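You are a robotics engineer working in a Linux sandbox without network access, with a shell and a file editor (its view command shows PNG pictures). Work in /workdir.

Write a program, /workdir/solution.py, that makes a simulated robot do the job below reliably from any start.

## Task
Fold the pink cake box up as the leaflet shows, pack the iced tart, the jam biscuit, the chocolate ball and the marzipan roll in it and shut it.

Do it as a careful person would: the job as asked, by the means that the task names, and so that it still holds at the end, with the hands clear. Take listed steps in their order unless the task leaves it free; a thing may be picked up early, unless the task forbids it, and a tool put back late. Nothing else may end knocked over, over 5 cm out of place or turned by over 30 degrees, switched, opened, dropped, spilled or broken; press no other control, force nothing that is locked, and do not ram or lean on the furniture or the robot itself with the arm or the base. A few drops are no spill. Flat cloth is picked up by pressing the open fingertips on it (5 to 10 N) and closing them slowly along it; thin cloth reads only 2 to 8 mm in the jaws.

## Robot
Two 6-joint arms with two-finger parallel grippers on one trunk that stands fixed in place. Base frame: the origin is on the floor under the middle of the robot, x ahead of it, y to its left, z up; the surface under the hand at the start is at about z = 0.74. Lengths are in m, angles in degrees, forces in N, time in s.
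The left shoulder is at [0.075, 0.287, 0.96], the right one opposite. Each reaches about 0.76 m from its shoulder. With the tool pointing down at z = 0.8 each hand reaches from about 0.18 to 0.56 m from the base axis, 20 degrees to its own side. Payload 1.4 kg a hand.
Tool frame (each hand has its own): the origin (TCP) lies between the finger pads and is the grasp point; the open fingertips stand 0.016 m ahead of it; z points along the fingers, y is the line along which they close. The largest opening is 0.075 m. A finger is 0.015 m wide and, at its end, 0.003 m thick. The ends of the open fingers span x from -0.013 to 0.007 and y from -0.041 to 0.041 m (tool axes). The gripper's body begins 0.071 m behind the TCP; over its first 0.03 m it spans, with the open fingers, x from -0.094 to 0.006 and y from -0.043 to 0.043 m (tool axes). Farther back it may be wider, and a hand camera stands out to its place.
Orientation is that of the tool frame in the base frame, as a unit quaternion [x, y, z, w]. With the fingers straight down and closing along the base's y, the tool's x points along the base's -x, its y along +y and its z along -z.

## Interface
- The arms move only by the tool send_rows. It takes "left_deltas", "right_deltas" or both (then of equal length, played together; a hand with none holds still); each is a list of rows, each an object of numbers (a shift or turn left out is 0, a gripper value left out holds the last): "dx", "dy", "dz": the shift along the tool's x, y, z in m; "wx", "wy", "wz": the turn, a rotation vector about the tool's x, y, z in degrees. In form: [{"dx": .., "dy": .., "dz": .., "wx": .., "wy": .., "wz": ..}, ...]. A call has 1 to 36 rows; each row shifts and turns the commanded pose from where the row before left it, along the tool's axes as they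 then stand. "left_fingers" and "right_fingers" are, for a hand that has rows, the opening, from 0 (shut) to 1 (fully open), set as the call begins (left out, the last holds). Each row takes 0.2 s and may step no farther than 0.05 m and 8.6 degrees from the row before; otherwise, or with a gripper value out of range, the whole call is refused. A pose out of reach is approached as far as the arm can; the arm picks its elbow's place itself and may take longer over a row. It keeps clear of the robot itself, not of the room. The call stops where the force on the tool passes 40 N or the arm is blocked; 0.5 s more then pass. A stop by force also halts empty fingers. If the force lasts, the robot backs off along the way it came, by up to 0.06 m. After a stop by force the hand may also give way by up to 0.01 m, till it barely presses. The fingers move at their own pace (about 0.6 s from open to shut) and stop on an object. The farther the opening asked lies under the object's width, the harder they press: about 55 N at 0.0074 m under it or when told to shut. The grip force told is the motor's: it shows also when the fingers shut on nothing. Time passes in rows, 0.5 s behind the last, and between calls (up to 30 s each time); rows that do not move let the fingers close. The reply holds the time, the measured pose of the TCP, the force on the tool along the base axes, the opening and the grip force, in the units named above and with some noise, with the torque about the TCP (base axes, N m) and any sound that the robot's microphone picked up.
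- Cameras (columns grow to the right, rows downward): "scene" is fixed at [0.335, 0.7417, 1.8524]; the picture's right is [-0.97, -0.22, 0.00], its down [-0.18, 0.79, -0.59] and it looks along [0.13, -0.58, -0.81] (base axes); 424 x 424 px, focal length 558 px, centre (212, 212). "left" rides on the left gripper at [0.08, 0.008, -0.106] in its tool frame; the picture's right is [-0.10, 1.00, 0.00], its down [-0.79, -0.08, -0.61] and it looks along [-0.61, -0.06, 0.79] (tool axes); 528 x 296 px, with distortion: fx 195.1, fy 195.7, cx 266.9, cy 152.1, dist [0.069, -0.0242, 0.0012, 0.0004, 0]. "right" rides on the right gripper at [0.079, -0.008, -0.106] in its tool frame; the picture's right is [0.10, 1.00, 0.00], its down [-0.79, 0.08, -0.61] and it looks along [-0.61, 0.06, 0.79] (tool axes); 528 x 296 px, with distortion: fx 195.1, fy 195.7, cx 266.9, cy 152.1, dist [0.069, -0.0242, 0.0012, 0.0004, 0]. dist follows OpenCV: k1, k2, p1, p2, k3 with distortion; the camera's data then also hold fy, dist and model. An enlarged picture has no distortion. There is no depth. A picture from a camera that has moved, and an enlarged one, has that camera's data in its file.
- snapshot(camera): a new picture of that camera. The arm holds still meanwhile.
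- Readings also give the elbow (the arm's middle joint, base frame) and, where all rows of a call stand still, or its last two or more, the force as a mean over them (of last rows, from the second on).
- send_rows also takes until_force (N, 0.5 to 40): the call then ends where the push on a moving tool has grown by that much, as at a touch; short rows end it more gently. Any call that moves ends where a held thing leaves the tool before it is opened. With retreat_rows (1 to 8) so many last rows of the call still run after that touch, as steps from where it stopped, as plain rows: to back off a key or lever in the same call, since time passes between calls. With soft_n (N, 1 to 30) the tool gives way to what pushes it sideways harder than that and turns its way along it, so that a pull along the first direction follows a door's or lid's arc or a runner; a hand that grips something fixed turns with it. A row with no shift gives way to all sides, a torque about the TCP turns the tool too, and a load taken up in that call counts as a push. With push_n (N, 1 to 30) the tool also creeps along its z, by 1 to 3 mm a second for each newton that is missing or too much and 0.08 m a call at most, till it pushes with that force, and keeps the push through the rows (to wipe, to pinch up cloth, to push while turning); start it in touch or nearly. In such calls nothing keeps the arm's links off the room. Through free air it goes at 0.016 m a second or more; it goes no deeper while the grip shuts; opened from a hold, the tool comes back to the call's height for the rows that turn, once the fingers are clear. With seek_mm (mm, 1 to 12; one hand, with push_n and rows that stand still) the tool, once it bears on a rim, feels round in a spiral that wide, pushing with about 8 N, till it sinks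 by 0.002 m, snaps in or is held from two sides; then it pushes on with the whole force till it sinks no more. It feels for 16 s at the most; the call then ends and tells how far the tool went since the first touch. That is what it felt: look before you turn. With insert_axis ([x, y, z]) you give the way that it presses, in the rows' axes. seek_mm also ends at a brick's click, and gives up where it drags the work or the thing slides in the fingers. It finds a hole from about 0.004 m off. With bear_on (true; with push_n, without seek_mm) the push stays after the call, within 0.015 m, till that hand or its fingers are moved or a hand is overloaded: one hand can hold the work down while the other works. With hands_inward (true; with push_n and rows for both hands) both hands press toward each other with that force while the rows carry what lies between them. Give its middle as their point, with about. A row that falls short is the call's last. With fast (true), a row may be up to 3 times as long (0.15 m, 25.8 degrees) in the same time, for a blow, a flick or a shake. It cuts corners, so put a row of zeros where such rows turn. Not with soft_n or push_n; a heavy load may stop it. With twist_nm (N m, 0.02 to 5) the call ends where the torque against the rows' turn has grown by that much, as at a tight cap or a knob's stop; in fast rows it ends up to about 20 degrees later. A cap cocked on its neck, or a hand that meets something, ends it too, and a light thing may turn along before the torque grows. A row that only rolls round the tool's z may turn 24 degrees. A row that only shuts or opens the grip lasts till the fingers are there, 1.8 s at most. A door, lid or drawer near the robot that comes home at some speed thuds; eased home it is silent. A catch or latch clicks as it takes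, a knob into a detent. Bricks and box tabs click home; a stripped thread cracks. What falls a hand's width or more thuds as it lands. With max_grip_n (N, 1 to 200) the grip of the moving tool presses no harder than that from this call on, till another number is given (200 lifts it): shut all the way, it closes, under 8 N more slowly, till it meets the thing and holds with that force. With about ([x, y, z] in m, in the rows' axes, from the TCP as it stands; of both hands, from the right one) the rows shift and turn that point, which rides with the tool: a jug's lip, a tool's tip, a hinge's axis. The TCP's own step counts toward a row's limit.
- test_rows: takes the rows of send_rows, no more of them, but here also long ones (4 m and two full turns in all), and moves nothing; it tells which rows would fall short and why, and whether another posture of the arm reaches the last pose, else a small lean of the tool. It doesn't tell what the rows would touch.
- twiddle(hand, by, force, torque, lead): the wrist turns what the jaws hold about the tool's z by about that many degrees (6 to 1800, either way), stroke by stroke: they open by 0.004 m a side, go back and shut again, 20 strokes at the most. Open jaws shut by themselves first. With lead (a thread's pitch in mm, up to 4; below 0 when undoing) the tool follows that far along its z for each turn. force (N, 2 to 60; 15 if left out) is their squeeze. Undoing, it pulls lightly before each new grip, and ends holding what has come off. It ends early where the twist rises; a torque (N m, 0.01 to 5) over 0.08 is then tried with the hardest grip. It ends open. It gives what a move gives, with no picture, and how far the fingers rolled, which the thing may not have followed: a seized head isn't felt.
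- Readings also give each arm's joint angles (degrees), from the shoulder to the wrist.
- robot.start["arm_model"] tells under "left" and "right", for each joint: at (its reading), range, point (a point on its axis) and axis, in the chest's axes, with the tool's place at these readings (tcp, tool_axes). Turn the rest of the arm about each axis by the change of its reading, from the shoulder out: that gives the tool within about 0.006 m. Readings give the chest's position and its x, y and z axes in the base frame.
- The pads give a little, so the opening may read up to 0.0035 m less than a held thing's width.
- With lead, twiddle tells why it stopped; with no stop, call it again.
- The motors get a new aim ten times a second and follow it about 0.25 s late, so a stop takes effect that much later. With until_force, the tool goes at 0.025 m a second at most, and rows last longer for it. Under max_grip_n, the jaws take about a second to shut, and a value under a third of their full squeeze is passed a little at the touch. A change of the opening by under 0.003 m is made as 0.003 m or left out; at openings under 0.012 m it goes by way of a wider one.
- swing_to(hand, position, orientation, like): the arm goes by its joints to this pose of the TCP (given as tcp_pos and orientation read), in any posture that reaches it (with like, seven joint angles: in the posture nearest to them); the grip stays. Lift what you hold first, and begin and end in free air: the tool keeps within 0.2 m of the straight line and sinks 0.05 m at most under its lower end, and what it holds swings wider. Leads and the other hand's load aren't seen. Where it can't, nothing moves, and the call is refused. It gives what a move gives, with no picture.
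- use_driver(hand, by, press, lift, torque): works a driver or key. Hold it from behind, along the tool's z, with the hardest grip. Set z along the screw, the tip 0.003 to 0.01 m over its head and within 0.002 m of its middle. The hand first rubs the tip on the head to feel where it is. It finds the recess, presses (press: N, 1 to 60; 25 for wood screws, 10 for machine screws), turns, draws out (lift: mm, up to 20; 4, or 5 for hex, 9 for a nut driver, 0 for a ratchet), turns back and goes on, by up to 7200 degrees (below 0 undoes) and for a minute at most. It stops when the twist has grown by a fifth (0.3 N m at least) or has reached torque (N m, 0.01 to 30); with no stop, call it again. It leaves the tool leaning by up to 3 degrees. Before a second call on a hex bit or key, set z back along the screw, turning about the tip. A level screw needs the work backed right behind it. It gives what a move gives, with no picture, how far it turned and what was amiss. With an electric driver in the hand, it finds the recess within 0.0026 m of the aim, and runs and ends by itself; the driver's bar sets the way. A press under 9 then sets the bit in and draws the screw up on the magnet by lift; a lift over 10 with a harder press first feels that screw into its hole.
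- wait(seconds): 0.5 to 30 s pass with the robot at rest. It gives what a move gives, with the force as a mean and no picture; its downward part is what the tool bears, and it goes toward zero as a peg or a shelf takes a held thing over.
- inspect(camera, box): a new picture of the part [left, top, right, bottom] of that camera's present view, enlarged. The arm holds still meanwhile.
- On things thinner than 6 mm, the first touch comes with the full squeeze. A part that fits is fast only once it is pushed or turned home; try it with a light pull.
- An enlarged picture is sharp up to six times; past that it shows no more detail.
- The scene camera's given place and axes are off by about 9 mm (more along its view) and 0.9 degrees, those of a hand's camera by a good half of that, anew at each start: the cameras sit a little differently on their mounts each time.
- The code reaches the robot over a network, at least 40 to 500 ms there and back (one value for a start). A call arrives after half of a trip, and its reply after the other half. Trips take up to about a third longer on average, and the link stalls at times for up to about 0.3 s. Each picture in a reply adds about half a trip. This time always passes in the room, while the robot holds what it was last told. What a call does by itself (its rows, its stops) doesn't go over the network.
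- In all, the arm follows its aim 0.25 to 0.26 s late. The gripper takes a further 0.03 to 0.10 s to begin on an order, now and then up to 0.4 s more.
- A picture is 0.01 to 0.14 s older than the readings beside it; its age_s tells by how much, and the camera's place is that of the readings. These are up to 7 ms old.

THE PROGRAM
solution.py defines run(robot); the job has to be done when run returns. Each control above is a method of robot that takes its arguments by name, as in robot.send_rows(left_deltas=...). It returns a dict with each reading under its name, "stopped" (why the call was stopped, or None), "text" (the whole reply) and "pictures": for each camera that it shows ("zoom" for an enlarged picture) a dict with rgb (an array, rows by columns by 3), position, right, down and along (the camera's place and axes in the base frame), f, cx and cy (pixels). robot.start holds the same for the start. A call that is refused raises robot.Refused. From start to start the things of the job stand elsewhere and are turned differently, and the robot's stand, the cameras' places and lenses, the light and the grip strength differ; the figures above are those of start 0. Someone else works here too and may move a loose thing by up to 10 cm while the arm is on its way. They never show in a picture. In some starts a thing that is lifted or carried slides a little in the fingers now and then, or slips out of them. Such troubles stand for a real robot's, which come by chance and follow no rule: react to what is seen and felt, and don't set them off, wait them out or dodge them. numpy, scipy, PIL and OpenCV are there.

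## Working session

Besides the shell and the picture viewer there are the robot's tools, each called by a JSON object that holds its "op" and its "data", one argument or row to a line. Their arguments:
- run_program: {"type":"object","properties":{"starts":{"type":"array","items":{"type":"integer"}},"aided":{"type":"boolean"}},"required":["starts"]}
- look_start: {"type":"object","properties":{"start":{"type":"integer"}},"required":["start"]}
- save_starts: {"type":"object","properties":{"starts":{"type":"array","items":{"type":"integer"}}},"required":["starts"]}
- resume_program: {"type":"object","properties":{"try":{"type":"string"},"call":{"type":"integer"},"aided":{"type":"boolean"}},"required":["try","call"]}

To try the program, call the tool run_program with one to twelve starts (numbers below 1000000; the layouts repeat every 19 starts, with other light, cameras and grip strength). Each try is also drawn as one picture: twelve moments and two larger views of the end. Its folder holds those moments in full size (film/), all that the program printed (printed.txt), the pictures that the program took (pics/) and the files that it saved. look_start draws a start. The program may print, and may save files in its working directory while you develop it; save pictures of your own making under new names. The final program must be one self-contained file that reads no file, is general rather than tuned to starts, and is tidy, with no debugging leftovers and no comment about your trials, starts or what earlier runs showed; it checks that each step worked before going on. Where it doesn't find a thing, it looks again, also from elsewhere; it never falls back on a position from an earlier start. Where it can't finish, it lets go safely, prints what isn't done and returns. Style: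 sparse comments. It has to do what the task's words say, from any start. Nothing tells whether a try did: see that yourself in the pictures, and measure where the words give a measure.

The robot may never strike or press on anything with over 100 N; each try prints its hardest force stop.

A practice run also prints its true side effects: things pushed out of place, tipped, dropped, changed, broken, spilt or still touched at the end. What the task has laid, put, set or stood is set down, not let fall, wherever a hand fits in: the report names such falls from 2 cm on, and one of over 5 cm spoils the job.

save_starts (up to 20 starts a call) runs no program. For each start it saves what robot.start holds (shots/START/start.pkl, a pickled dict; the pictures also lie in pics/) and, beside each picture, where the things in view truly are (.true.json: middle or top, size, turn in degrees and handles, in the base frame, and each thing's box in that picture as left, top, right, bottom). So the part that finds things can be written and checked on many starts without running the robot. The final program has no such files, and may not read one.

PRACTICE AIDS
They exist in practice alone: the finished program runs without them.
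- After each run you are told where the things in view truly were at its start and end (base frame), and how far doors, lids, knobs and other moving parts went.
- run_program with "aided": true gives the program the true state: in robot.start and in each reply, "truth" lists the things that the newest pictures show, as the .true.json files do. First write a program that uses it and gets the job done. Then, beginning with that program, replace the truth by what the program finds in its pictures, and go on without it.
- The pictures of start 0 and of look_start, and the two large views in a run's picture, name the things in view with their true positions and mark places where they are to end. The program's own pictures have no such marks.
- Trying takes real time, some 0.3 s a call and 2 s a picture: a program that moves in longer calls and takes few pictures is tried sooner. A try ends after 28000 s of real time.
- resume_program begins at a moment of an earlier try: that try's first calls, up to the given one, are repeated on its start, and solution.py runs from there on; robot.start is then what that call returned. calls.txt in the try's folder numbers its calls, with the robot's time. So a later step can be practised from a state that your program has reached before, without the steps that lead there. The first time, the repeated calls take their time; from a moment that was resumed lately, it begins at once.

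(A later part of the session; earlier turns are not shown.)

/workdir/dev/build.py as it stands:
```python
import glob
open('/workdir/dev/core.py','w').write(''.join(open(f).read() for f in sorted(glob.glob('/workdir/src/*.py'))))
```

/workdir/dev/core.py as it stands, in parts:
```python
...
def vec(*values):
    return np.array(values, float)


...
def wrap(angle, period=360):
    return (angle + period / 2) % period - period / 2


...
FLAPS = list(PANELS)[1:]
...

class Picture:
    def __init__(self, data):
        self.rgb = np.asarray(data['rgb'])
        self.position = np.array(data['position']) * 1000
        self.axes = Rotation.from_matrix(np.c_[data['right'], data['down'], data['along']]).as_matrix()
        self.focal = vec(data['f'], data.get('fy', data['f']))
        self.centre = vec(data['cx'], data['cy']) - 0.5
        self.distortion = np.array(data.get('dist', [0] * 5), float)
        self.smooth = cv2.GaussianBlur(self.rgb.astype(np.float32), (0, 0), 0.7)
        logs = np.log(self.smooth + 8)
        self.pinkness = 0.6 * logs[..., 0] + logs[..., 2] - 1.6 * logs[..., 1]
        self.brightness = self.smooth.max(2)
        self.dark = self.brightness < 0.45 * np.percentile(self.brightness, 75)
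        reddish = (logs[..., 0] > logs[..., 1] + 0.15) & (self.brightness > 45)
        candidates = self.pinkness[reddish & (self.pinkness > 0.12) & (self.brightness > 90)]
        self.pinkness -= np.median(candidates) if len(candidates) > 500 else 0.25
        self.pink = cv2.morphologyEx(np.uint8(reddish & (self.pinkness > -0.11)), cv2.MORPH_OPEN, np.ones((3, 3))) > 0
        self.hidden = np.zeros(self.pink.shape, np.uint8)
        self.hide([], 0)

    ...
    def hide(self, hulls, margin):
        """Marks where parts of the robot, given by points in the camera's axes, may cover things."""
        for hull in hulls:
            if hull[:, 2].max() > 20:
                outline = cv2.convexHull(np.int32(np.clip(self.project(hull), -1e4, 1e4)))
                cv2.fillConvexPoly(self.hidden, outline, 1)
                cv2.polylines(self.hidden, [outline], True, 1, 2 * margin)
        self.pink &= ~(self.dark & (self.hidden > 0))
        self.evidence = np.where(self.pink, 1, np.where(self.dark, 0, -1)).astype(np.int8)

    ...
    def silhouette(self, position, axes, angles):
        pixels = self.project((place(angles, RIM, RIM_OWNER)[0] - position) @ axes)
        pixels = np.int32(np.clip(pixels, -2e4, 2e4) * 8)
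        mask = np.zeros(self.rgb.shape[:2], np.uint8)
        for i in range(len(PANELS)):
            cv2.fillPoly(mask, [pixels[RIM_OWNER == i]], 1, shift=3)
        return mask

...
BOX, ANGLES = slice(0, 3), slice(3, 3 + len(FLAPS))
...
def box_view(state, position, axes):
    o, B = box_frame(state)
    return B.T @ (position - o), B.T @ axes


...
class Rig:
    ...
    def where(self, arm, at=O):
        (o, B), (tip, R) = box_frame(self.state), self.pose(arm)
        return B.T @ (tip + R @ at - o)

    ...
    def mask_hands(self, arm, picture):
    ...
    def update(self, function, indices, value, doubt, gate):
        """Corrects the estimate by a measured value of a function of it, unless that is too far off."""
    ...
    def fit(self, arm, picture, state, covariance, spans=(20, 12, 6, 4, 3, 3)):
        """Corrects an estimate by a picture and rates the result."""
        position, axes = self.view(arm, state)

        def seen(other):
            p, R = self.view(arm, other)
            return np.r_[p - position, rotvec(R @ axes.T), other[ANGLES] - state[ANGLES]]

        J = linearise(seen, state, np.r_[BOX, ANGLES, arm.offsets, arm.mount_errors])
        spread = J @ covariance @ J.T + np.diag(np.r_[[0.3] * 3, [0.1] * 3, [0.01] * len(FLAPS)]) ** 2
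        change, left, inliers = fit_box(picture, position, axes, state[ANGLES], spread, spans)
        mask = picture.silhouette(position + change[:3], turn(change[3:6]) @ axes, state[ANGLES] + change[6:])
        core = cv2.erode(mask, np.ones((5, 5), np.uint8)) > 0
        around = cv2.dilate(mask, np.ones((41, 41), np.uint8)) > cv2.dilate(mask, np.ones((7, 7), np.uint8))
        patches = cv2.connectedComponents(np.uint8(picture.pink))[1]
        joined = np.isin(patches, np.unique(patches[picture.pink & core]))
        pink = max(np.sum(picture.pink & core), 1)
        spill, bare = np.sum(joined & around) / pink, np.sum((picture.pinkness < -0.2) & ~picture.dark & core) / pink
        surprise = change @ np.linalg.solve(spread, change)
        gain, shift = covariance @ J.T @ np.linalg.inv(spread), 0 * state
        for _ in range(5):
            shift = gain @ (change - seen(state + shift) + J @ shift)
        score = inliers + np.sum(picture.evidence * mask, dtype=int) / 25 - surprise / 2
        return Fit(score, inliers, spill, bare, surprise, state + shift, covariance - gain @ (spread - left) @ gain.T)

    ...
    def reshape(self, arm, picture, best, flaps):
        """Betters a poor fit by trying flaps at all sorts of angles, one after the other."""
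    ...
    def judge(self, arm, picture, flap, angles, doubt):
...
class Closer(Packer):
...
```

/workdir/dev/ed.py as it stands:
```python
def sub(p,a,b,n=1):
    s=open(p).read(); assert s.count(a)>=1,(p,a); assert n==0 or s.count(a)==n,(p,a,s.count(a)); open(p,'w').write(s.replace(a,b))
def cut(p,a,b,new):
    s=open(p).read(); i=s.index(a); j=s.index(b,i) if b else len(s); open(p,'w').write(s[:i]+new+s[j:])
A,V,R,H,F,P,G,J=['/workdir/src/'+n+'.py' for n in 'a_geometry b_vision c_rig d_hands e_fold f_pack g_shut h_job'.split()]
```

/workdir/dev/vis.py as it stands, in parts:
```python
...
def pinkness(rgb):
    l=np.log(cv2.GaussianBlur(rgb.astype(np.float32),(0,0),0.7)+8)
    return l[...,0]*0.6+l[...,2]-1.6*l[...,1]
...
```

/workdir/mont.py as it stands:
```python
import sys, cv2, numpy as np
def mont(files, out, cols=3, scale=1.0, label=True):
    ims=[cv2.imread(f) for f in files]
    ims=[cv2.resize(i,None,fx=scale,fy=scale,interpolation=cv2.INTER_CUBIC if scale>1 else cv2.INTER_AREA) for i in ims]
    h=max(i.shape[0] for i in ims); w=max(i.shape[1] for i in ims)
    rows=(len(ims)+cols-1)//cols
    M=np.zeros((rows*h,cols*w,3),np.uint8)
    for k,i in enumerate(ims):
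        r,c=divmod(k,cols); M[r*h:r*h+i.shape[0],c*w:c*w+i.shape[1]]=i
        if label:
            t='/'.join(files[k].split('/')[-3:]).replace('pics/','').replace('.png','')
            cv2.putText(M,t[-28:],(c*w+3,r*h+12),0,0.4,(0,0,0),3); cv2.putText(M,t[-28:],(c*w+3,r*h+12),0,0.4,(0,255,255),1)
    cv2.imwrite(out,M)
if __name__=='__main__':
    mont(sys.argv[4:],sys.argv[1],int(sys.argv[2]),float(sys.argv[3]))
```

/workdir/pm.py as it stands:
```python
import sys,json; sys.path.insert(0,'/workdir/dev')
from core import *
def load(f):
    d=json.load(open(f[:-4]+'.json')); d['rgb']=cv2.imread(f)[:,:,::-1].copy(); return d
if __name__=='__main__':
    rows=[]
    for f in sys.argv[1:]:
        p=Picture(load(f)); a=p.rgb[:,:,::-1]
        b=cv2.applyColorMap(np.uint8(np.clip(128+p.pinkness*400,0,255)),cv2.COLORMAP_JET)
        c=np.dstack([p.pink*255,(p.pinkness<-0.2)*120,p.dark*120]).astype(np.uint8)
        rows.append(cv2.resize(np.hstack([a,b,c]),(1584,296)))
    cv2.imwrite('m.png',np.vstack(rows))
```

```bash
cd /workdir && cat > light.py <<'E'
import sys,glob,pickle,json; sys.path.insert(0,'/workdir/dev')
from core import *
def stats(n,c):
    st=pickle.load(open(f'shots/{n}/start.pkl','rb')); p=Picture(st['pictures'][c])
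    T=[t for cc in('scene','left','right') for t in (lambda j:j if isinstance(j,list) else j.get('things',j))(json.load(open(f'shots/{n}/pics/000_{cc}.true.json')))]
    b=[t for t in T if t['name']=='pink cake box'][0]
    state=vec(b['centre'][0]*1e3,b['centre'][1]*1e3,wrap(b['yaw']+90))
    m=p.silhouette(*box_view(state,p.position,p.axes),np.zeros(len(FLAPS)))
    k=15 if c=='scene' else 41
    core=(cv2.erode(m,np.ones((k,k),np.uint8))>0)&(p.brightness>80)
    if c!='scene': core[115:]=False
    ring=(cv2.dilate(m,np.ones((2*k,2*k),np.uint8))>cv2.dilate(m,np.ones((k,k),np.uint8)))&(p.brightness>80)
    if c!='scene': ring[115:]=False
    return p,core,ring
if __name__=='__main__':
    out=[]
    for d in glob.glob('shots/*'):
        n=int(d[6:]); row=[n]
        for c in('scene','left','right'):
            p,core,ring=stats(n,c)
            if core.sum()<200: row+=[np.nan]*5; continue
            row+=[p.pink[core].mean(),(p.smooth[...,0][core]>250).mean(),np.percentile(p.smooth[...,1][core],95),np.percentile(p.smooth[...,1][core],5),p.pink[ring].mean()]
        out.append(row)
    out=np.array(out); np.set_printoptions(precision=2,suppress=True,linewidth=200)
    print('n | found clip G95 G5 false x3')
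    print(out[np.argsort(-np.nanmax(out[:,[3,8,13]],1))][:16]); print(out[np.argsort(np.nanmin(out[:,[3,8]],1))][:6]); print(out[np.argsort(np.nanmin(out[:,[1,6]],1))][:8])
E
python3 light.py
```

```text
n | found clip G95 G5 false x3
[[60036.       0.98     0.29   200.39   123.11     0.02     0.12     0.97   254.73   184.28     0.       0.99     0.     174.15   119.32     0.  ]
 [60028.       0.81     0.49   254.57   143.29     0.       0.99     0.     157.57   120.72     0.       1.       0.     165.23   113.01     0.  ]
 [60065.       0.71     0.05   249.53   114.93     0.       0.99     0.     135.34   113.49     0.       1.       0.     126.92   105.17     0.  ]
 [    4.       0.72     0.05   245.27    97.84     0.       0.98     0.     136.8    110.53     0.       0.97     0.     128.5    108.11     0.  ]
 [60022.       0.99     0.     125.16    88.98     0.01     0.5      1.     230.35   200.27     0.       0.99     0.     110.01    97.43     0.  ]
 [51040.       0.72     0.5    203.71    96.1      0.       0.46     0.61   229.55   108.       0.       0.98     0.     136.52    75.38     0.  ]
 [60038.       0.29     0.76   224.84   125.9      0.       0.68     0.     184.79   132.76     0.       0.79     0.74   212.6    148.98     0.  ]
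 [60081.       0.33     0.92   223.5    160.14     0.01     1.       0.     142.12    87.45     0.       1.       0.     145.88    81.43     0.  ]
 [60033.       0.67     0.     214.74    74.43     0.       0.99     0.     134.52   103.12     0.        nan      nan      nan      nan      nan]
 [60024.       0.99     0.16   182.04   120.86     0.       0.99     0.33   206.63   151.52     0.       0.99     0.06   186.7    145.41     0.  ]
 [60009.       0.76     0.     202.08   100.86     0.       0.99     0.     148.8    117.11     0.       0.99     0.     113.38    73.19     0.  ]
 [    7.       0.84     0.     165.17   106.92     0.02     0.6      0.68   198.61   133.82     0.       1.       0.     137.15   117.98     0.  ]
 [60095.       1.       0.14   178.42   107.13     0.       0.99     0.8    198.11   142.34     0.       0.99     0.07   174.37   108.55     0.  ]
 [   13.       1.       0.67   186.2    127.97     0.04     0.99     0.92   194.49   168.18     0.        nan      nan      nan      nan      nan]
 [60062.       1.       0.54   191.03   109.45     0.04     0.99     0.     185.87   115.59     0.        nan      nan      nan      nan      nan]
 [60066.       0.87     0.     189.89   131.94     0.       0.99     0.     152.39   132.96     0.       0.99     0.     164.22   135.87     0.  ]]
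[[60004.       0.92     0.     105.26    89.24     0.07     0.99     0.     134.9    121.03     0.        nan      nan      nan      nan      nan]
 [60026.       1.       0.     124.92   109.82     0.       0.95     0.     106.51    94.81     0.        nan      nan      nan      nan      nan]
 [60069.       1.       0.     114.34    89.68     0.       0.99     0.     108.95    92.75     0.03     0.99     0.     112.3     92.71     0.  ]
 [60014.       0.99     0.     119.58    94.63     0.       0.97     0.     109.1     87.35     0.        nan      nan      nan      nan      nan]
 [60003.       1.       0.     110.01    92.92     0.       1.       0.     142.73   129.49     0.        nan      nan      nan      nan      nan]
 [60086.       0.99     0.     137.55    90.18     0.       0.99     0.     110.12    69.1      0.       1.       0.     117.89    74.9      0.  ]]
[[60036.       0.98     0.29   200.39   123.11     0.02     0.12     0.97   254.73   184.28     0.       0.99     0.     174.15   119.32     0.  ]
 [60038.       0.29     0.76   224.84   125.9      0.       0.68     0.     184.79   132.76     0.       0.79     0.74   212.6    148.98     0.  ]
 [60081.       0.33     0.92   223.5    160.14     0.01     1.       0.     142.12    87.45     0.       1.       0.     145.88    81.43     0.  ]
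 [51040.       0.72     0.5    203.71    96.1      0.       0.46     0.61   229.55   108.       0.       0.98     0.     136.52    75.38     0.  ]
 [60022.       0.99     0.     125.16    88.98     0.01     0.5      1.     230.35   200.27     0.       0.99     0.     110.01    97.43     0.  ]
 [    7.       0.84     0.     165.17   106.92     0.02     0.6      0.68   198.61   133.82     0.       1.       0.     137.15   117.98     0.  ]
 [60006.       0.66     0.     183.23   111.44     0.       0.99     0.     132.52   118.28     0.       1.       0.     138.43   124.53     0.  ]
 [60033.       0.67     0.     214.74    74.43     0.       0.99     0.     134.52   103.12     0.        nan      nan      nan      nan      nan]]
```

```bash
cd /workdir && python3 mont.py m.png 3 0.95 shots/60036/pics/000_{left,right,scene}.png shots/60022/pics/000_{left,right,scene}.png shots/60038/pics/000_{left,right,scene}.png shots/60028/pics/000_{left,right,scene}.png
```

```text
(no output)
```

View /workdir/m.png

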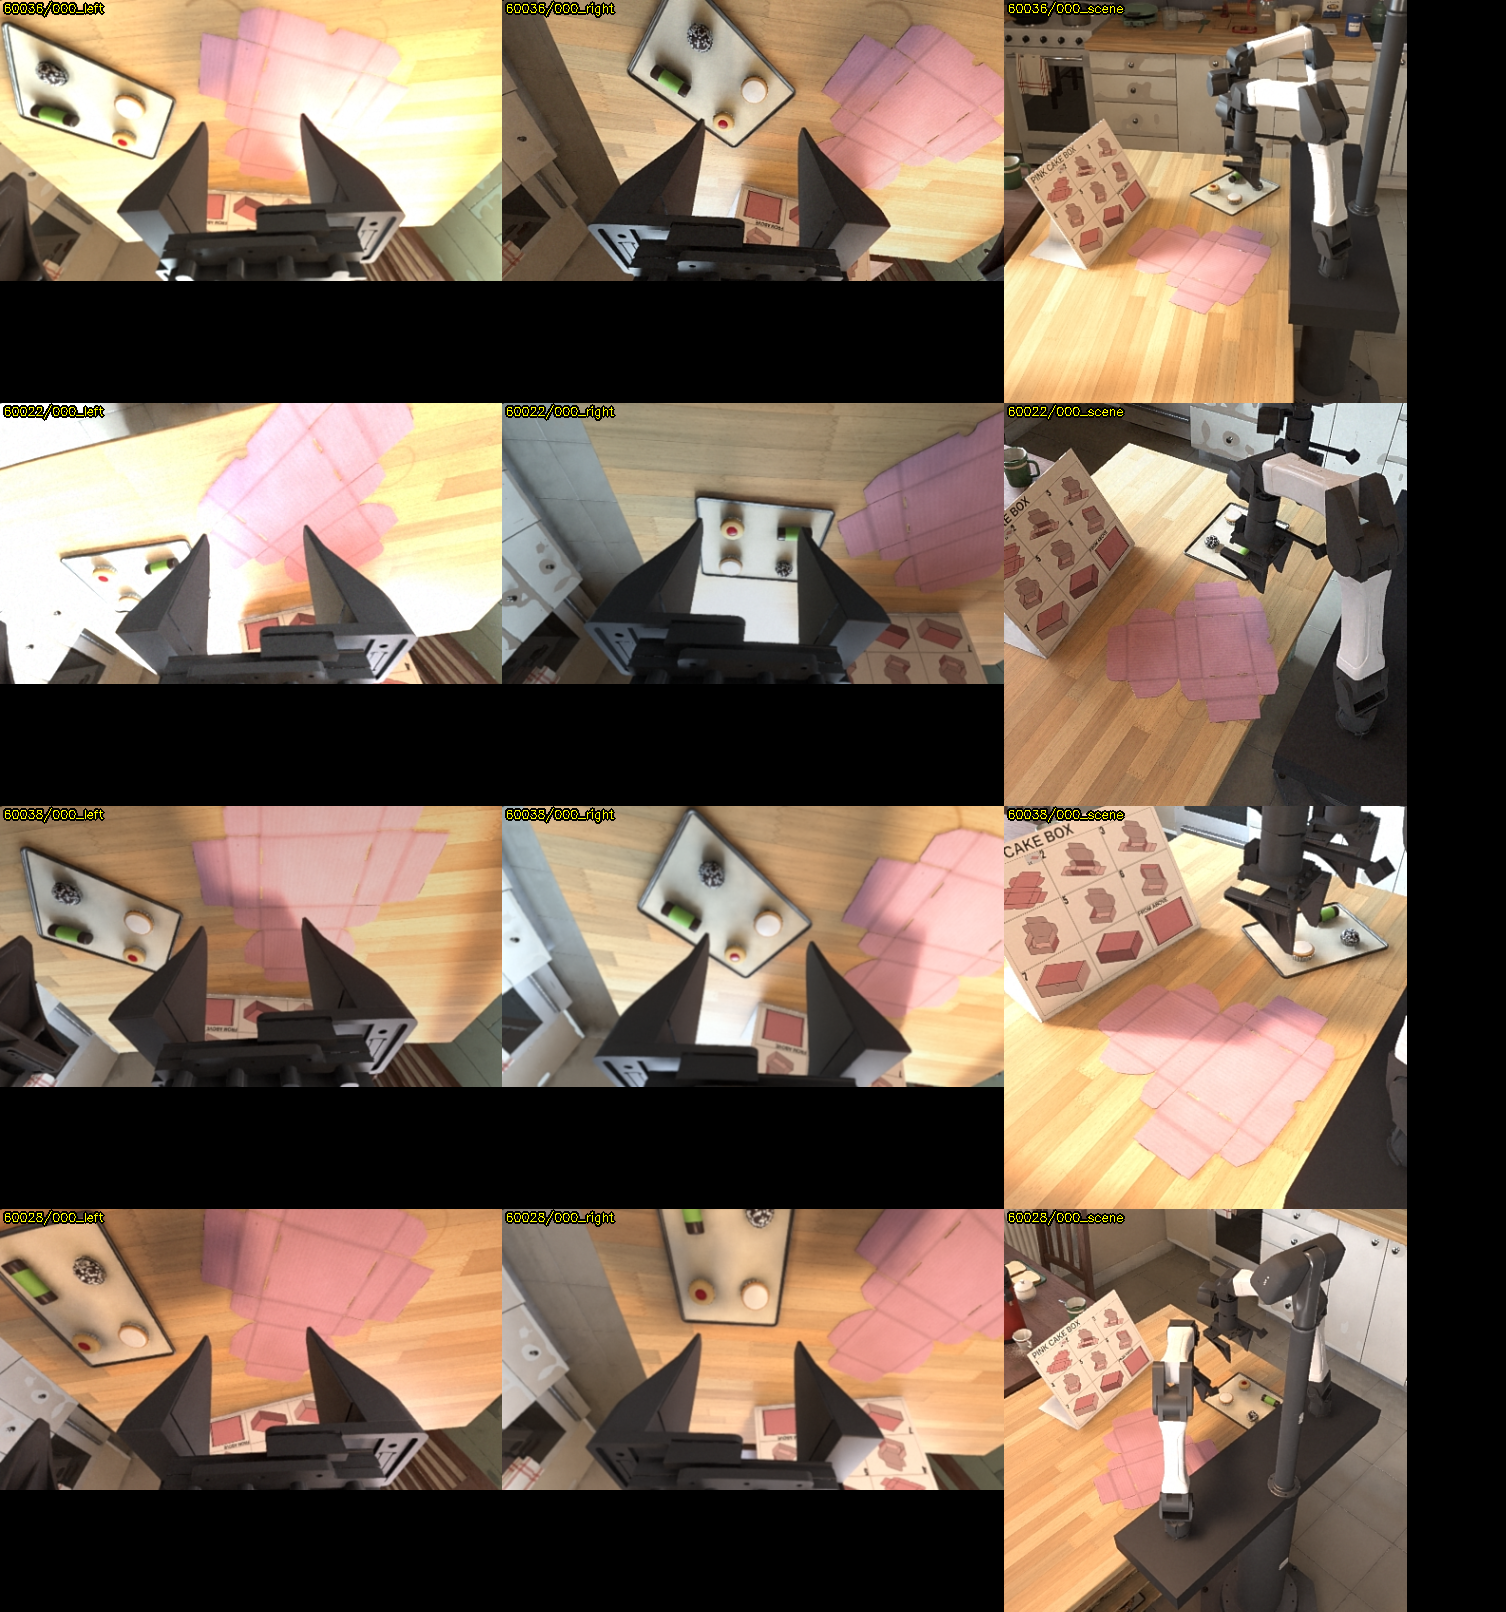

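```bash
cd /workdir && cp -r src bak/src_113 && python3 - <<'E'
import sys
sys.path.insert(0,'dev')
from ed import *
cut(V,"        logs = np.log(self.smooth + 8)\n        self.pinkness","        self.hidden = np.zeros","""        red, green, blue = np.moveaxis(self.smooth, 2, 0)
        # Card and wood burn out in the red first; where the green nearly does too, they can't be told from white.
        burnt = np.clip((red - 240) / 12, 0, 1)
        self.glare = (burnt > 0) & (green > 222)
        red, green, blue = np.log(np.array([red + burnt * np.maximum(1.5 * green - red, 0), green, blue]) + 8)
        self.pinkness = 0.6 * red + blue - 1.6 * green
        self.brightness = self.smooth.max(2)
        self.dark = self.brightness < 0.45 * np.percentile(self.brightness, 75)
        reddish = (red > green + 0.15) & (self.brightness > 45)
        candidates = self.pinkness[reddish & ~self.glare & (self.pinkness > 0.12) & (self.brightness > 90)]
        self.pinkness -= np.median(candidates) if len(candidates) > 500 else 0.25
        self.pink = cv2.morphologyEx(np.uint8(reddish & (self.pinkness > -0.11)), cv2.MORPH_OPEN, np.ones((3, 3))) > 0
""")
sub(V,"np.where(self.pink, 1, np.where(self.dark, 0, -1)).astype(np.int8)","np.where(self.pink, ~self.glare, np.where(self.dark, 0, -1)).astype(np.int8)")
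sub(R,"""        spill, bare = np.sum(joined & around) / pink, np.sum((picture.pinkness < -0.2) & ~picture.dark & core) / pink
""","""        spill = np.sum(joined & around & ~picture.glare) / pink
        bare = np.sum((picture.pinkness < -0.2) & ~picture.dark & core) / pink
""")
E
python3 dev/build.py; cat > light2.py <<'E'
from light import *
out=[]
for d in glob.glob('shots/*'):
    n=int(d[6:])
    for k,c in enumerate(('scene','left','right')):
        p,core,ring=stats(n,c)
        if core.sum()<1000: continue
        wood=ring&(p.smooth[...,0]>1.15*p.smooth[...,1])|ring&(p.smooth[...,0]>250)
        rg=np.log((p.smooth[...,0]+8)/(p.smooth[...,1]+8))[core&(p.smooth[...,0]<240)]
        out.append([n,k,p.pink[core].mean(),*np.percentile(p.pinkness[core],[3,20,50,95]),*np.percentile(p.pinkness[wood],[50,90]),(p.evidence>0)[ring].mean(),*(np.percentile(rg,[3,50]) if len(rg)>100 else [np.nan]*2)])
out=np.array(out); np.set_printoptions(precision=2,suppress=True,linewidth=200)
h=out[out[:,1]>0]
print('n cam found | card p3 p20 p50 p95 | wood p50 p90 | false | rg3 rg50'); print(h[np.argsort(h[:,2])][:12]); print(h[np.argsort(-h[:,8])][:8]); print(np.nanpercentile(h,[1,10,50,90,99],axis=0))
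s=out[out[:,1]==0]; print(s[np.argsort(s[:,2])][:5])
E
python3 light2.py; python3 pm.py runs/113_start51040/pics/004_left.png shots/60036/pics/000_left.png shots/60022/pics/000_left.png shots/60038/pics/000_left.png
```

```text
n cam found | card p3 p20 p50 p95 | wood p50 p90 | false | rg3 rg50
[[60038.       1.       0.68    -0.12    -0.11    -0.1      0.02    -0.42    -0.37     0.       0.18     0.23]
 [60049.       2.       0.83    -0.44    -0.01     0.01     0.06    -0.41    -0.39     0.       0.23     0.34]
 [60068.       2.       0.87    -0.43    -0.01     0.02     0.05    -0.41    -0.39     0.       0.17     0.27]
 [60030.       2.       0.88    -0.42    -0.       0.01     0.08    -0.41    -0.38     0.       0.26     0.36]
 [60011.       2.       0.89    -0.42    -0.01     0.01     0.04    -0.41    -0.4      0.       0.32     0.42]
 [    9.       2.       0.9     -0.42     0.       0.02     0.07    -0.4     -0.39     0.       0.25     0.34]
 [60073.       1.       0.93    -0.41    -0.       0.       0.02    -0.43    -0.42     0.       0.31     0.4 ]
 [    8.       1.       0.94    -0.35    -0.       0.01     0.05    -0.44    -0.38     0.       0.28     0.37]
 [60055.       2.       0.95    -0.42    -0.01     0.       0.05    -0.37    -0.35     0.       0.31     0.39]
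 [60087.       2.       0.95    -0.3     -0.01     0.02     0.09    -0.39    -0.32     0.       0.33     0.4 ]
 [60092.       1.       0.97    -0.11    -0.01     0.01     0.05    -0.4     -0.34     0.       0.34     0.38]
 [    4.       2.       0.97    -0.08    -0.01     0.       0.02    -0.41    -0.39     0.       0.27     0.33]]
[[   10.       2.       0.99    -0.02    -0.       0.01     0.04    -0.38    -0.08     0.       0.3      0.36]
 [   14.       1.       0.98    -0.07    -0.       0.01     0.04    -0.44    -0.14     0.       0.29     0.33]
 [60022.       1.       1.      -0.01     0.       0.02     0.05    -0.33    -0.17     0.        nan      nan]
 [51040.       1.       0.99    -0.05    -0.04    -0.03     0.07    -0.39    -0.25     0.       0.35     0.38]
 [    0.       1.       0.99    -0.03    -0.       0.       0.01    -0.39    -0.26     0.       0.36     0.38]
 [60063.       2.       0.99    -0.02    -0.01     0.       0.02    -0.29    -0.26     0.       0.39     0.44]
 [60063.       1.       0.99    -0.04    -0.01    -0.       0.02    -0.38    -0.27     0.       0.41     0.43]
 [60098.       1.       0.99    -0.02    -0.01     0.       0.01    -0.4     -0.28     0.       0.35     0.36]]
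[[    0.67     1.       0.86    -0.43    -0.06    -0.05     0.01    -0.46    -0.43     0.       0.18     0.25]
 [   10.       1.       0.98    -0.07    -0.01    -0.       0.02    -0.44    -0.41     0.       0.26     0.33]
 [60039.       1.       0.99    -0.03    -0.01     0.       0.04    -0.41    -0.37     0.       0.34     0.38]
 [60087.       2.       1.      -0.01    -0.       0.02     0.08    -0.37    -0.31     0.       0.39     0.42]
 [60096.66     2.       1.      -0.01     0.       0.03     0.09    -0.33    -0.16     0.01     0.44     0.46]]
[[60006.       0.       0.66    -0.22    -0.21    -0.03     0.03    -0.39    -0.31     0.       0.06     0.38]
 [60033.       0.       0.67    -0.24    -0.23    -0.       0.02    -0.44    -0.4      0.      -0.09     0.32]
 [60065.       0.       0.75    -0.26    -0.16     0.01     0.03    -0.43    -0.39     0.       0.       0.33]
 [60025.       0.       0.75    -0.2     -0.18    -0.02     0.03    -0.37    -0.19     0.       0.09     0.43]
 [60009.       0.       0.76    -0.22    -0.18    -0.01     0.02    -0.39    -0.28     0.       0.04     0.41]]
```

View /workdir/m.png

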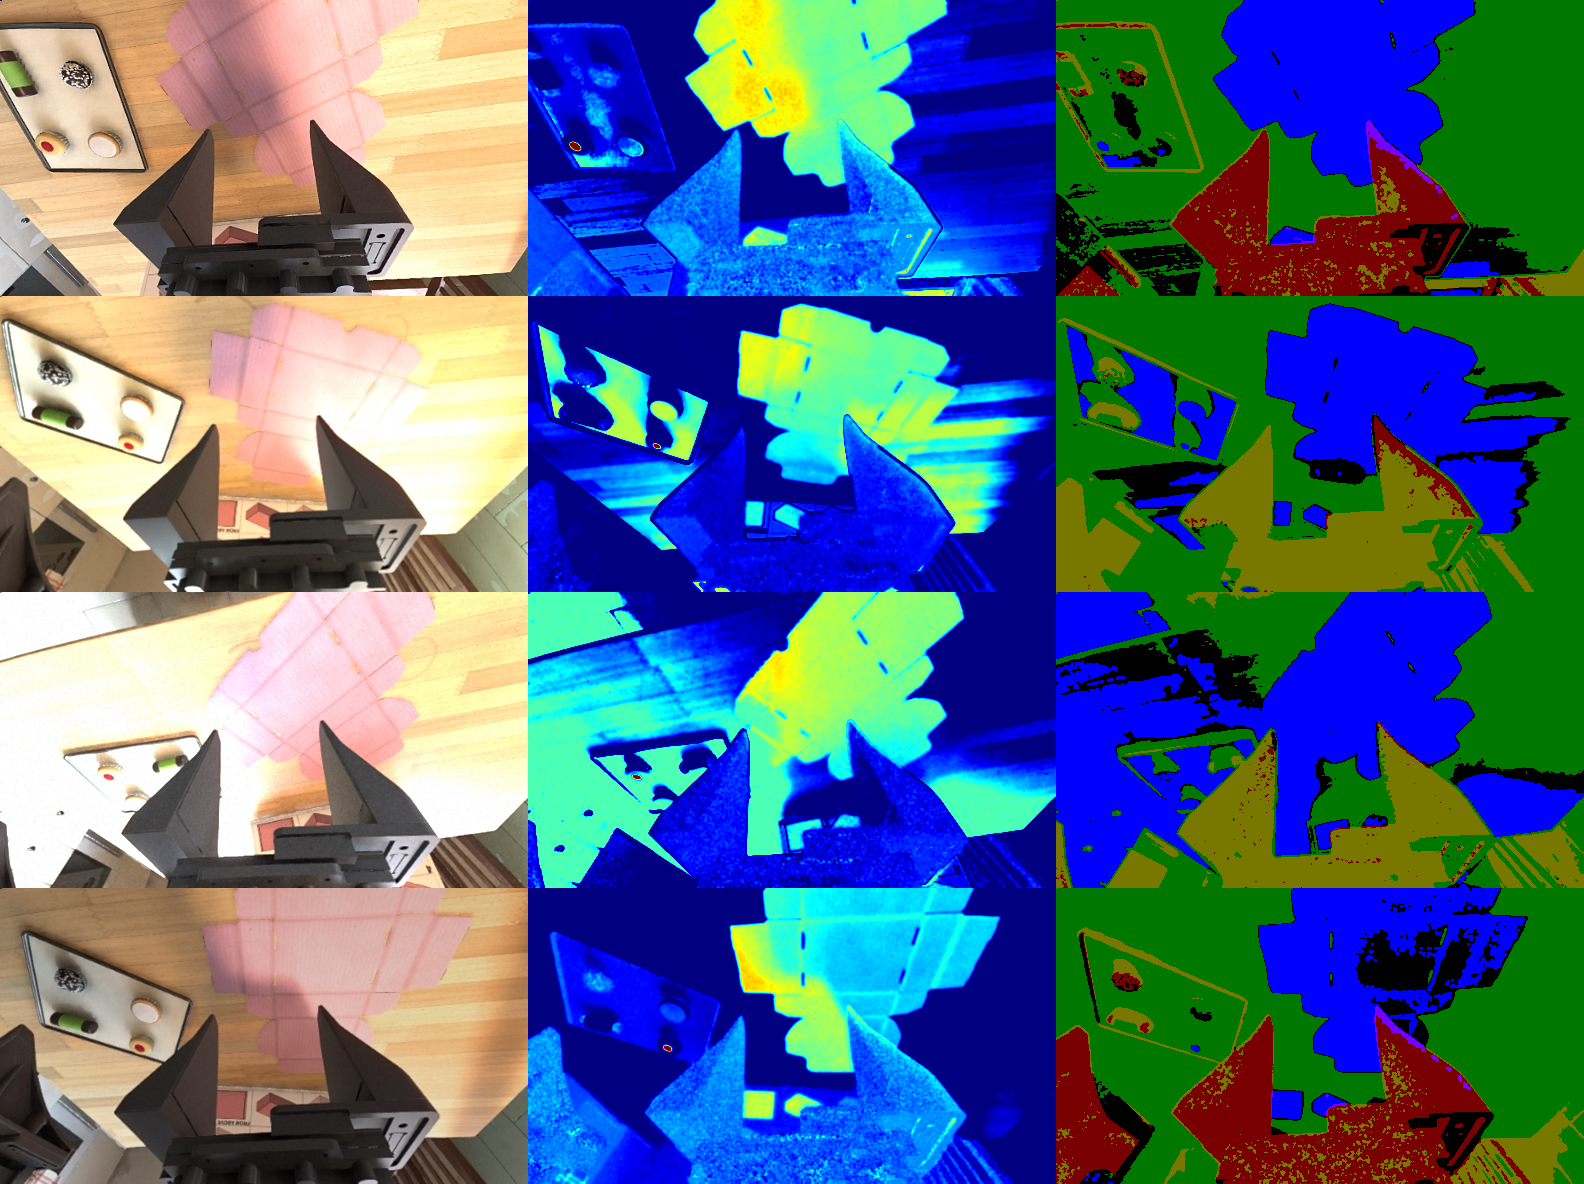

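```bash
cd /workdir && python3 - <<'E'
from light import *
p,core,ring=stats(60038,'left')
for v in (10,50,90): print([tuple(p.smooth[v,u].astype(int).tolist()) for u in range(230,528,32)])
out=[]
for d in glob.glob('shots/*'):
    n=int(d[6:]); st=pickle.load(open(f'shots/{n}/start.pkl','rb'))
    for k,c in enumerate(('scene','left','right')):
        if k==0: continue
        p=Picture(st['pictures'][c]); s=p.smooth.reshape(-1,3); L=np.percentile(s,99.9,axis=0)
        out.append([n,k,*L,(s[:,0]>0.97*L[0]).mean()*100,(s[:,0]>0.94*L[0]).mean()*100,(s[:,0]>0.88*L[0]).mean()*100])
out=np.array(out); np.set_printoptions(precision=1,suppress=True,linewidth=200)
print(np.percentile(out,[0,5,25,50,75,95],axis=0)[:,2:])
o=out[out[:,2]<250]; print(len(o),len(out)); print(o[np.argsort(-o[:,6])][:14])
E
```

```text
[(205, 155, 102), (215, 162, 156), (216, 167, 160), (216, 172, 166), (216, 166, 160), (215, 170, 165), (217, 172, 165), (215, 179, 125), (218, 187, 131), (215, 163, 108)]
[(208, 144, 145), (221, 170, 168), (220, 174, 171), (220, 177, 171), (220, 178, 171), (213, 151, 142), (222, 170, 163), (221, 174, 167), (220, 167, 110), (188, 129, 78)]
[(150, 102, 112), (205, 137, 137), (222, 164, 159), (225, 184, 179), (225, 184, 178), (224, 180, 172), (223, 175, 168), (225, 202, 150), (227, 195, 138), (176, 125, 79)]
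[[192.4 172.1 158.5   0.1   0.5   2.1]
 [218.  196.3 182.1   0.4   1.3   4.2]
 [240.8 222.6 210.2   1.    2.8   8. ]
 [252.6 241.8 234.5   2.5   5.1  12.5]
 [255.  254.7 253.9   5.4   9.8  22.8]
 [255.  255.  255.   17.2  25.6  41.1]]
107 238
[[60062.      1.    238.1   239.1   234.      4.7    18.8    32.5]
 [60038.      1.    234.5   221.2   211.5     6.2    17.8    31.5]
 [60019.      1.    241.7   227.8   220.4     7.7    17.3    38. ]
 [60001.      1.    247.5   239.9   238.1    13.6    17.2    21.7]
 [60042.      1.    236.5   226.3   221.2     7.2    15.2    40.2]
 [   11.      1.    223.1   219.1   207.      5.2    13.2    36.7]
 [60045.      1.    243.3   220.5   189.5     2.8    12.8    33.6]
 [60070.      2.    248.    242.2   244.9     9.8    12.5    15.1]
 [60025.      1.    220.6   214.9   204.9     5.3    10.9    19.9]
 [60030.      1.    245.2   241.3   236.6     6.     10.7    13.5]
 [60075.      1.    244.6   235.7   217.4     2.8     9.6    32. ]
 [    6.      1.    235.5   212.9   219.9     2.3     8.9    34.7]
 [   18.      1.    244.    222.    204.3     2.5     8.6    27.7]
 [60093.      1.    245.2   210.    200.      1.2     8.2    27.9]]
```

```bash
cd /workdir && ls *.py dev/*.py; nproc; ls runs/112_*/ov/*.pkl | wc -l;  ls runs/101_*/ov/*.pkl | wc -l; cat dev/replay.py 2>/dev/null | head -40
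```

```text
dev/b1.py
dev/build.py
dev/c1.py
dev/c10.py
dev/c11.py
dev/c12.py
dev/c13.py
dev/c14.py
dev/c2.py
dev/c3.py
dev/c4.py
dev/c5.py
dev/c6.py
dev/c7.py
dev/c8.py
dev/c9.py
dev/colchk.py
dev/colfit.py
dev/colfit2.py
dev/colfit3.py
dev/colfit4.py
dev/colfit5.py
dev/core.py
dev/d1.py
dev/d10.py
dev/d11.py
dev/d12.py
dev/d13.py
dev/d14.py
dev/d15.py
dev/d2.py
dev/d3.py
dev/d4.py
dev/d5.py
dev/d6.py
dev/d7.py
dev/d8.py
dev/d9.py
dev/dbg.py
dev/design.py
dev/dry.py
dev/ed.py
dev/ev.py
dev/harness.py
dev/k1.py
dev/kin.py
dev/lib.py
dev/o2.py
dev/old_fold.py
dev/old_hands.py
dev/ortho.py
dev/p1.py
dev/rp.py
dev/sol_039.py
dev/t1.py
dev/t10.py
dev/t11.py
dev/t12.py
dev/t2.py
dev/t3.py
dev/t4.py
dev/t5.py
dev/t6.py
dev/t7.py
dev/t8.py
dev/t9.py
dev/vis.py
dev/viz.py
dev/w1.py
dev/w2.py
dev/w3.py
dev/w4.py
dev/w5.py
dev/w6.py
dev/w7.py
dev/x1.py
drv.py
lay.py
lay2.py
light.py
light2.py
lint.py
mk.py
mont.py
pm.py
solution.py
2
887
881
```

```bash
cd /workdir && cat dev/rp.py | head -40
```

```text
from harness import *
import sys
def replay(path,Base=Closer):
    b,name,pic,a,T=pickle.load(open(path,'rb'))
    g=Base.__new__(Base); g.__dict__.update(b); g.stopped=None; arm=g.left if name=='left' else g.right
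    pic=g.mask_hands(arm,Picture(pic)); ok=g.judge(arm,pic,*a); return g,arm,pic,T,ok
if __name__=='__main__':
    ims=[]
    for p in sys.argv[1:]:
        g,arm,pic,T,ok=replay(p); b=g.best; print(p,ok,b[:5])
        im=overlay(pic,*g.view(arm,b.state),b.state[ANGLES]); m=pic.rgb[:,:,::-1].copy()//2; m[pic.pink]=(255,0,255)
        sil=pic.silhouette(*g.view(arm,b.state),b.state[ANGLES])>0; m[pic.pink&~sil]=(0,255,255)
        m[(pic.hidden>0)&~pic.pink,1]+=60; ims.append(np.hstack([cv2.resize(im,(660,370)),cv2.resize(m,(660,370))]))
    cv2.imwrite('/workdir/m.png',np.vstack(ims))
```

```bash
cd /workdir && mkdir -p var && cat bak/src_113/*.py > var/old.py && cat src/*.py > var/abs.py && python3 - <<'E'
import sys
sys.path.insert(0,'dev')
from ed import *
sub(V,"""        burnt = np.clip((red - 240) / 12, 0, 1)
        self.glare = (burnt > 0) & (green > 222)
""","""        burnt = np.clip((red / np.percentile(red, 99.8) - 0.88) / 0.06, 0, 1)
        self.glare = (burnt > 0) & (red < 1.16 * green)
""")
E
python3 dev/build.py; cat src/*.py > var/rel.py
cat > cmp.py <<'E'
"""cmp.py variant gain scale stride: replays recorded looks"""
import sys,glob,pickle,importlib.util,time,os
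os.environ['OMP_NUM_THREADS']='1'
import numpy as np,cv2; cv2.setNumThreads(1)
var,gain,scale,stride=sys.argv[1],float(sys.argv[2]),float(sys.argv[3]),int(sys.argv[4])
spec=importlib.util.spec_from_file_location('core',f'/workdir/var/{var}.py'); core=importlib.util.module_from_spec(spec); sys.modules['core']=core; spec.loader.exec_module(core)
from core import *
res={}
for path in sorted(glob.glob('runs/112_*/ov/*.pkl'))[::stride]:
    b,name,pic,a,T=pickle.load(open(path,'rb'))
    g=Closer.__new__(Closer); g.__dict__.update(b); g.stopped=None; arm=g.left if name=='left' else g.right
    pic=dict(pic); pic['rgb']=np.uint8(np.minimum(np.asarray(pic['rgb'])*gain,255)*scale)
    best=[]; ad=g.adopt; g.adopt=lambda fits:(best.append(max(fits,key=lambda f:f.score)),ad(fits))[1]
    ok=g.judge(arm,g.mask_hands(arm,Picture(pic)),*a); f=best[-1]
    err=max([abs(T[k]-f.state[ANGLES][FLAPS.index(k)]) for k in T]+[0])
    g.state=f.state
    res[path]=(ok,f.inliers,f.spill,f.bare,f.surprise,err,*g.where(arm))
pickle.dump(res,open(f'var/{var}_{gain}_{scale}.pkl','wb'))
E
cat > cmp2.py <<'E'
import pickle,sys,numpy as np
ref=pickle.load(open('var/old_1.0_1.0.pkl','rb'))
for n in sys.argv[1:]:
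    r=pickle.load(open(f'var/{n}.pkl','rb')); k=[p for p in r if p in ref]; a=np.array([r[p] for p in k],float); b=np.array([ref[p] for p in k],float)
    d=np.linalg.norm(a[:,6:]-b[:,6:],axis=1); ok=a[:,0]>0
    print(n,len(k),'fail',(~ok).sum(),'inl',a[:,1].mean().round(1),'inl<45',(a[:,1]<45).sum(),'spill>.015',(a[:,2]>.015).sum(),'err>10',(a[:,5]>10).sum(),'shift p50/p95',np.percentile(d,[50,95]).round(2),'>3mm&ok',((d>3)&ok).sum(),'>8',((d>8)&ok).sum())
    print('   ',[(p[14:-4].replace('/ov',''),int(x[1]),round(x[2],3),round(x[3],2),round(y,1)) for p,x,y in zip(k,a.tolist(),d.tolist()) if not x[0] or y>5][:8])
E
time (python3 cmp.py old 1 1 2 & python3 cmp.py rel 1 1 2; wait); python3 cmp2.py old_1.0_1.0 rel_1.0_1.0
```

```text
old_1.0_1.0 444 fail 0 inl 175.0 inl<45 0 spill>.015 27 err>10 11 shift p50/p95 [0. 0.] >3mm&ok 0 >8 0
    []
rel_1.0_1.0 444 fail 0 inl 167.5 inl<45 0 spill>.015 34 err>10 13 shift p50/p95 [0.13 1.12] >3mm&ok 5 >8 0
    []
real	0m57.917s
user	1m46.439s
sys	0m5.017s
```

```bash
cd /workdir && (python3 cmp.py abs 1 1 2; python3 cmp.py abs 1.45 1 4; python3 cmp.py abs 1.45 0.86 4; python3 cmp.py old 1.45 1 4 ) & (cd /workdir; python3 cmp.py rel 1.45 1 4; python3 cmp.py rel 1.45 0.86 4;  python3 cmp.py rel 1.8 1 4); wait; cd /workdir; python3 cmp2.py abs_1.0_1.0 old_1.45_1.0 abs_1.45_1.0 rel_1.45_1.0 abs_1.45_0.86 rel_1.45_0.86 rel_1.8_1.0
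```

```text
abs_1.0_1.0 444 fail 0 inl 171.5 inl<45 0 spill>.015 28 err>10 11 shift p50/p95 [0.01 0.63] >3mm&ok 3 >8 0
    [('40268/165', 92, 0.0, 0.0, 5.2)]
old_1.45_1.0 222 fail 37 inl 143.7 inl<45 29 spill>.015 31 err>10 11 shift p50/p95 [  0.31 186.41] >3mm&ok 7 >8 2
    [('39997/007', 0, 0.0, 0.55, 133.7), ('39997/033', 31, 0.0, 8933.0, 165.4), ('39997/048', 14, 0.237, 2.12, 71.4), ('39997/078', 17, 0.073, 1.56, 115.1), ('39997/106', 0, 0.0, 0.0, 166.6), ('39997/121', 132, 0.141, 0.31, 69.0), ('39997/151', 23, 0.133, 0.93, 214.3), ('39997/178', 127, 0.0, 0.64, 1.8)]
abs_1.45_1.0 222 fail 0 inl 154.2 inl<45 1 spill>.015 12 err>10 8 shift p50/p95 [0.41 2.07] >3mm&ok 3 >8 0
    []
rel_1.45_1.0 222 fail 0 inl 152.7 inl<45 1 spill>.015 12 err>10 7 shift p50/p95 [0.42 1.94] >3mm&ok 3 >8 0
    []
abs_1.45_0.86 222 fail 38 inl 143.3 inl<45 30 spill>.015 30 err>10 12 shift p50/p95 [  0.32 173.34] >3mm&ok 6 >8 2
    [('39997/007', 0, 0.0, 0.62, 133.7), ('39997/033', 30, 0.0, 8378.0, 172.3), ('39997/048', 0, 0.0, 8046.0, 173.4), ('39997/078', 11, 0.033, 2.27, 125.0), ('39997/106', 0, 0.0, 0.0, 166.6), ('39997/121', 133, 0.143, 0.31, 68.7), ('39997/151', 23, 0.136, 0.94, 214.1), ('39997/178', 127, 0.0, 0.64, 1.8)]
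rel_1.45_0.86 222 fail 0 inl 152.4 inl<45 1 spill>.015 12 err>10 8 shift p50/p95 [0.41 2.24] >3mm&ok 5 >8 1
    [('40804/269', 170, 0.006, 0.01, 12.6)]
rel_1.8_1.0 222 fail 2 inl 133.3 inl<45 3 spill>.015 14 err>10 7 shift p50/p95 [0.57 4.04] >3mm&ok 16 >8 3
    [('39997/317', 9, 0.195, 0.21, 213.2), ('39997/459', 8, 0.131, 0.14, 135.8), ('39997/548', 193, 0.0, 0.27, 11.9), ('41340/393', 51, 0.018, 0.0, 18.3), ('41340/560', 103, 0.0, 0.0, 8.1), ('41474/141', 133, 0.0, 0.0, 5.8)]
```

```bash
cd /workdir && python3 - <<'E'
import sys
sys.path.insert(0,'dev')
from ed import *
cut(V,"        red, green, blue = np.moveaxis(self.smooth, 2, 0)","        self.hidden = np.zeros","""        self.brightness = self.smooth.max(2)
        self.dark = self.brightness < 0.45 * np.percentile(self.brightness, 75)
        self.pinkness, self.pink, self.glare = pink_card(self.smooth)
""")
sub(V,"class Picture:\n",'''def pink_card(rgb):
    """Each pixel's pinkness against the card's, which pixels are pink, and which are too burnt out to tell."""
    red, green, blue = np.moveaxis(np.log(rgb + 8), 2, 0)
    redness, blueness, brightness = red - green, blue - green, rgb.max(2)
    typical = lambda values, where, usual: np.median(values[where]) if where.sum() > 500 else usual
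    cardlike = lambda: (redness > 0.15) & (0.6 * redness + blueness > 0.12) & (brightness > 90)
    # The red burns out first, and is then restored from the green.
    burnt = np.clip((red - np.percentile(red, 99.8) + 0.125) / 0.065, 0, 1)
    lost = burnt * np.maximum(typical(redness, cardlike() & (burnt == 0), 0.38) - redness, 0)
    glare = (burnt > 0) & (redness < 0.145)
    if np.sum((lost > 0.08) & ~glare & (blueness > -0.13)) > GATE_ * np.sum(cardlike()):
        redness = redness + lost
    pinkness = 0.6 * redness + blueness
    pinkness -= typical(pinkness, cardlike() & ~glare, 0.25)
    pink = np.uint8((redness > 0.15) & (brightness > 45) & (pinkness > -0.11))
    return pinkness, cv2.morphologyEx(pink, cv2.MORPH_OPEN, np.ones((3, 3))) > 0, glare


class Picture:
''')
E
cat src/*.py | sed 's/GATE_/-1/' > var/own.py; cat src/*.py | sed 's/GATE_/0.03/' > var/gate.py
(python3 cmp.py own 1 1 2; python3 cmp.py own 1.45 0.86 4; python3 cmp.py own 1.8 1 4 ) & (cd /workdir; python3 cmp.py gate 1 1 2; python3 cmp.py gate 1.45 0.86 4;  python3 cmp.py gate 1.8 1 4); wait; cd /workdir; python3 cmp2.py own_1.0_1.0 gate_1.0_1.0 own_1.45_0.86 gate_1.45_0.86 own_1.8_1.0 gate_1.8_1.0
```

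```text
own_1.0_1.0 444 fail 3 inl 165.8 inl<45 0 spill>.015 43 err>10 12 shift p50/p95 [0.15 1.37] >3mm&ok 10 >8 1
    [('40268/330', 227, 0.018, 0.0, 9.8), ('40268/471', 114, 0.063, 0.04, 2.5), ('40938/479', 121, 0.061, 0.09, 0.4), ('41072/192', 85, 0.06, 0.0, 0.2), ('41340/393', 77, 0.014, 0.0, 5.3), ('41474/141', 258, 0.025, 0.0, 6.7)]
gate_1.0_1.0 444 fail 2 inl 172.8 inl<45 0 spill>.015 35 err>10 11 shift p50/p95 [0.  0.5] >3mm&ok 5 >8 0
    [('40938/479', 121, 0.061, 0.09, 0.4), ('41072/192', 85, 0.06, 0.0, 0.2), ('41340/393', 77, 0.014, 0.0, 5.3), ('41474/141', 258, 0.025, 0.0, 6.7)]
own_1.45_0.86 222 fail 1 inl 149.2 inl<45 1 spill>.015 26 err>10 10 shift p50/p95 [0.44 2.51] >3mm&ok 8 >8 0
    [('40132/566', 162, 0.062, 0.11, 0.7), ('41340/393', 54, 0.002, 0.0, 5.5)]
gate_1.45_0.86 222 fail 1 inl 152.8 inl<45 1 spill>.015 21 err>10 9 shift p50/p95 [0.4 2.4] >3mm&ok 7 >8 0
    [('40132/566', 162, 0.062, 0.11, 0.7), ('41340/393', 54, 0.002, 0.0, 5.5)]
own_1.8_1.0 222 fail 4 inl 129.7 inl<45 6 spill>.015 22 err>10 9 shift p50/p95 [0.67 4.49] >3mm&ok 16 >8 4
    [('39997/151', 17, 0.161, 0.35, 229.0), ('39997/201', 146, 0.001, 0.02, 5.9), ('39997/548', 185, 0.0, 0.23, 12.1), ('40268/176', 140, 0.003, 0.0, 8.8), ('41072/273', 163, 0.017, 0.03, 13.2), ('41340/560', 91, 0.003, 0.0, 10.7), ('41474/046', 0, 0.0, 207.0, 149.0), ('41474/061', 0, 0.0, 2.0, 150.7)]
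gate_1.8_1.0 222 fail 11 inl 127.5 inl<45 12 spill>.015 24 err>10 10 shift p50/p95 [ 0.7  10.52] >3mm&ok 14 >8 3
    [('39997/078', 0, 0.0, 49.0, 158.2), ('39997/151', 20, 0.148, 0.95, 223.1), ('39997/201', 146, 0.001, 0.02, 5.9), ('39997/548', 185, 0.0, 0.23, 12.1), ('40268/044', 0, 1.005, 4.39, 196.1), ('40268/102', 0, 0.0, 0.0, 160.3), ('40268/176', 29, 0.13, 0.21, 195.0), ('40397/352', 200, 0.0, 0.67, 2.2)]
```

```bash
cd /workdir && cat > shw.py <<'E'
import sys,pickle,importlib.util
import numpy as np,cv2
def load(var):
    spec=importlib.util.spec_from_file_location('core',f'/workdir/var/{var}.py'); core=importlib.util.module_from_spec(spec); sys.modules['core']=core; spec.loader.exec_module(core); return core
rows=[]
for n in sys.argv[2:]:
    row=[]
    for var in sys.argv[1].split(','):
        core=load(var); b,name,pic,a,T=pickle.load(open('runs/112_start'+n.replace('/','/ov/')+'.pkl','rb')); p=core.Picture(pic)
        gl=getattr(p,'glare',p.pink&False)
        row+=[p.rgb[:,:,::-1]]*(not row)+[np.dstack([p.pink*255,(p.pinkness<-0.2)*100,(p.pink&gl)*255]).astype(np.uint8)]
    rows.append(np.hstack(row))
im=np.vstack(rows); cv2.imwrite('m.png',cv2.resize(im,None,fx=0.7,fy=0.7,interpolation=cv2.INTER_AREA))
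E
python3 shw.py old,rel,own 40938/479 41072/192 41474/141 40268/330
```

```text
(no output)
```

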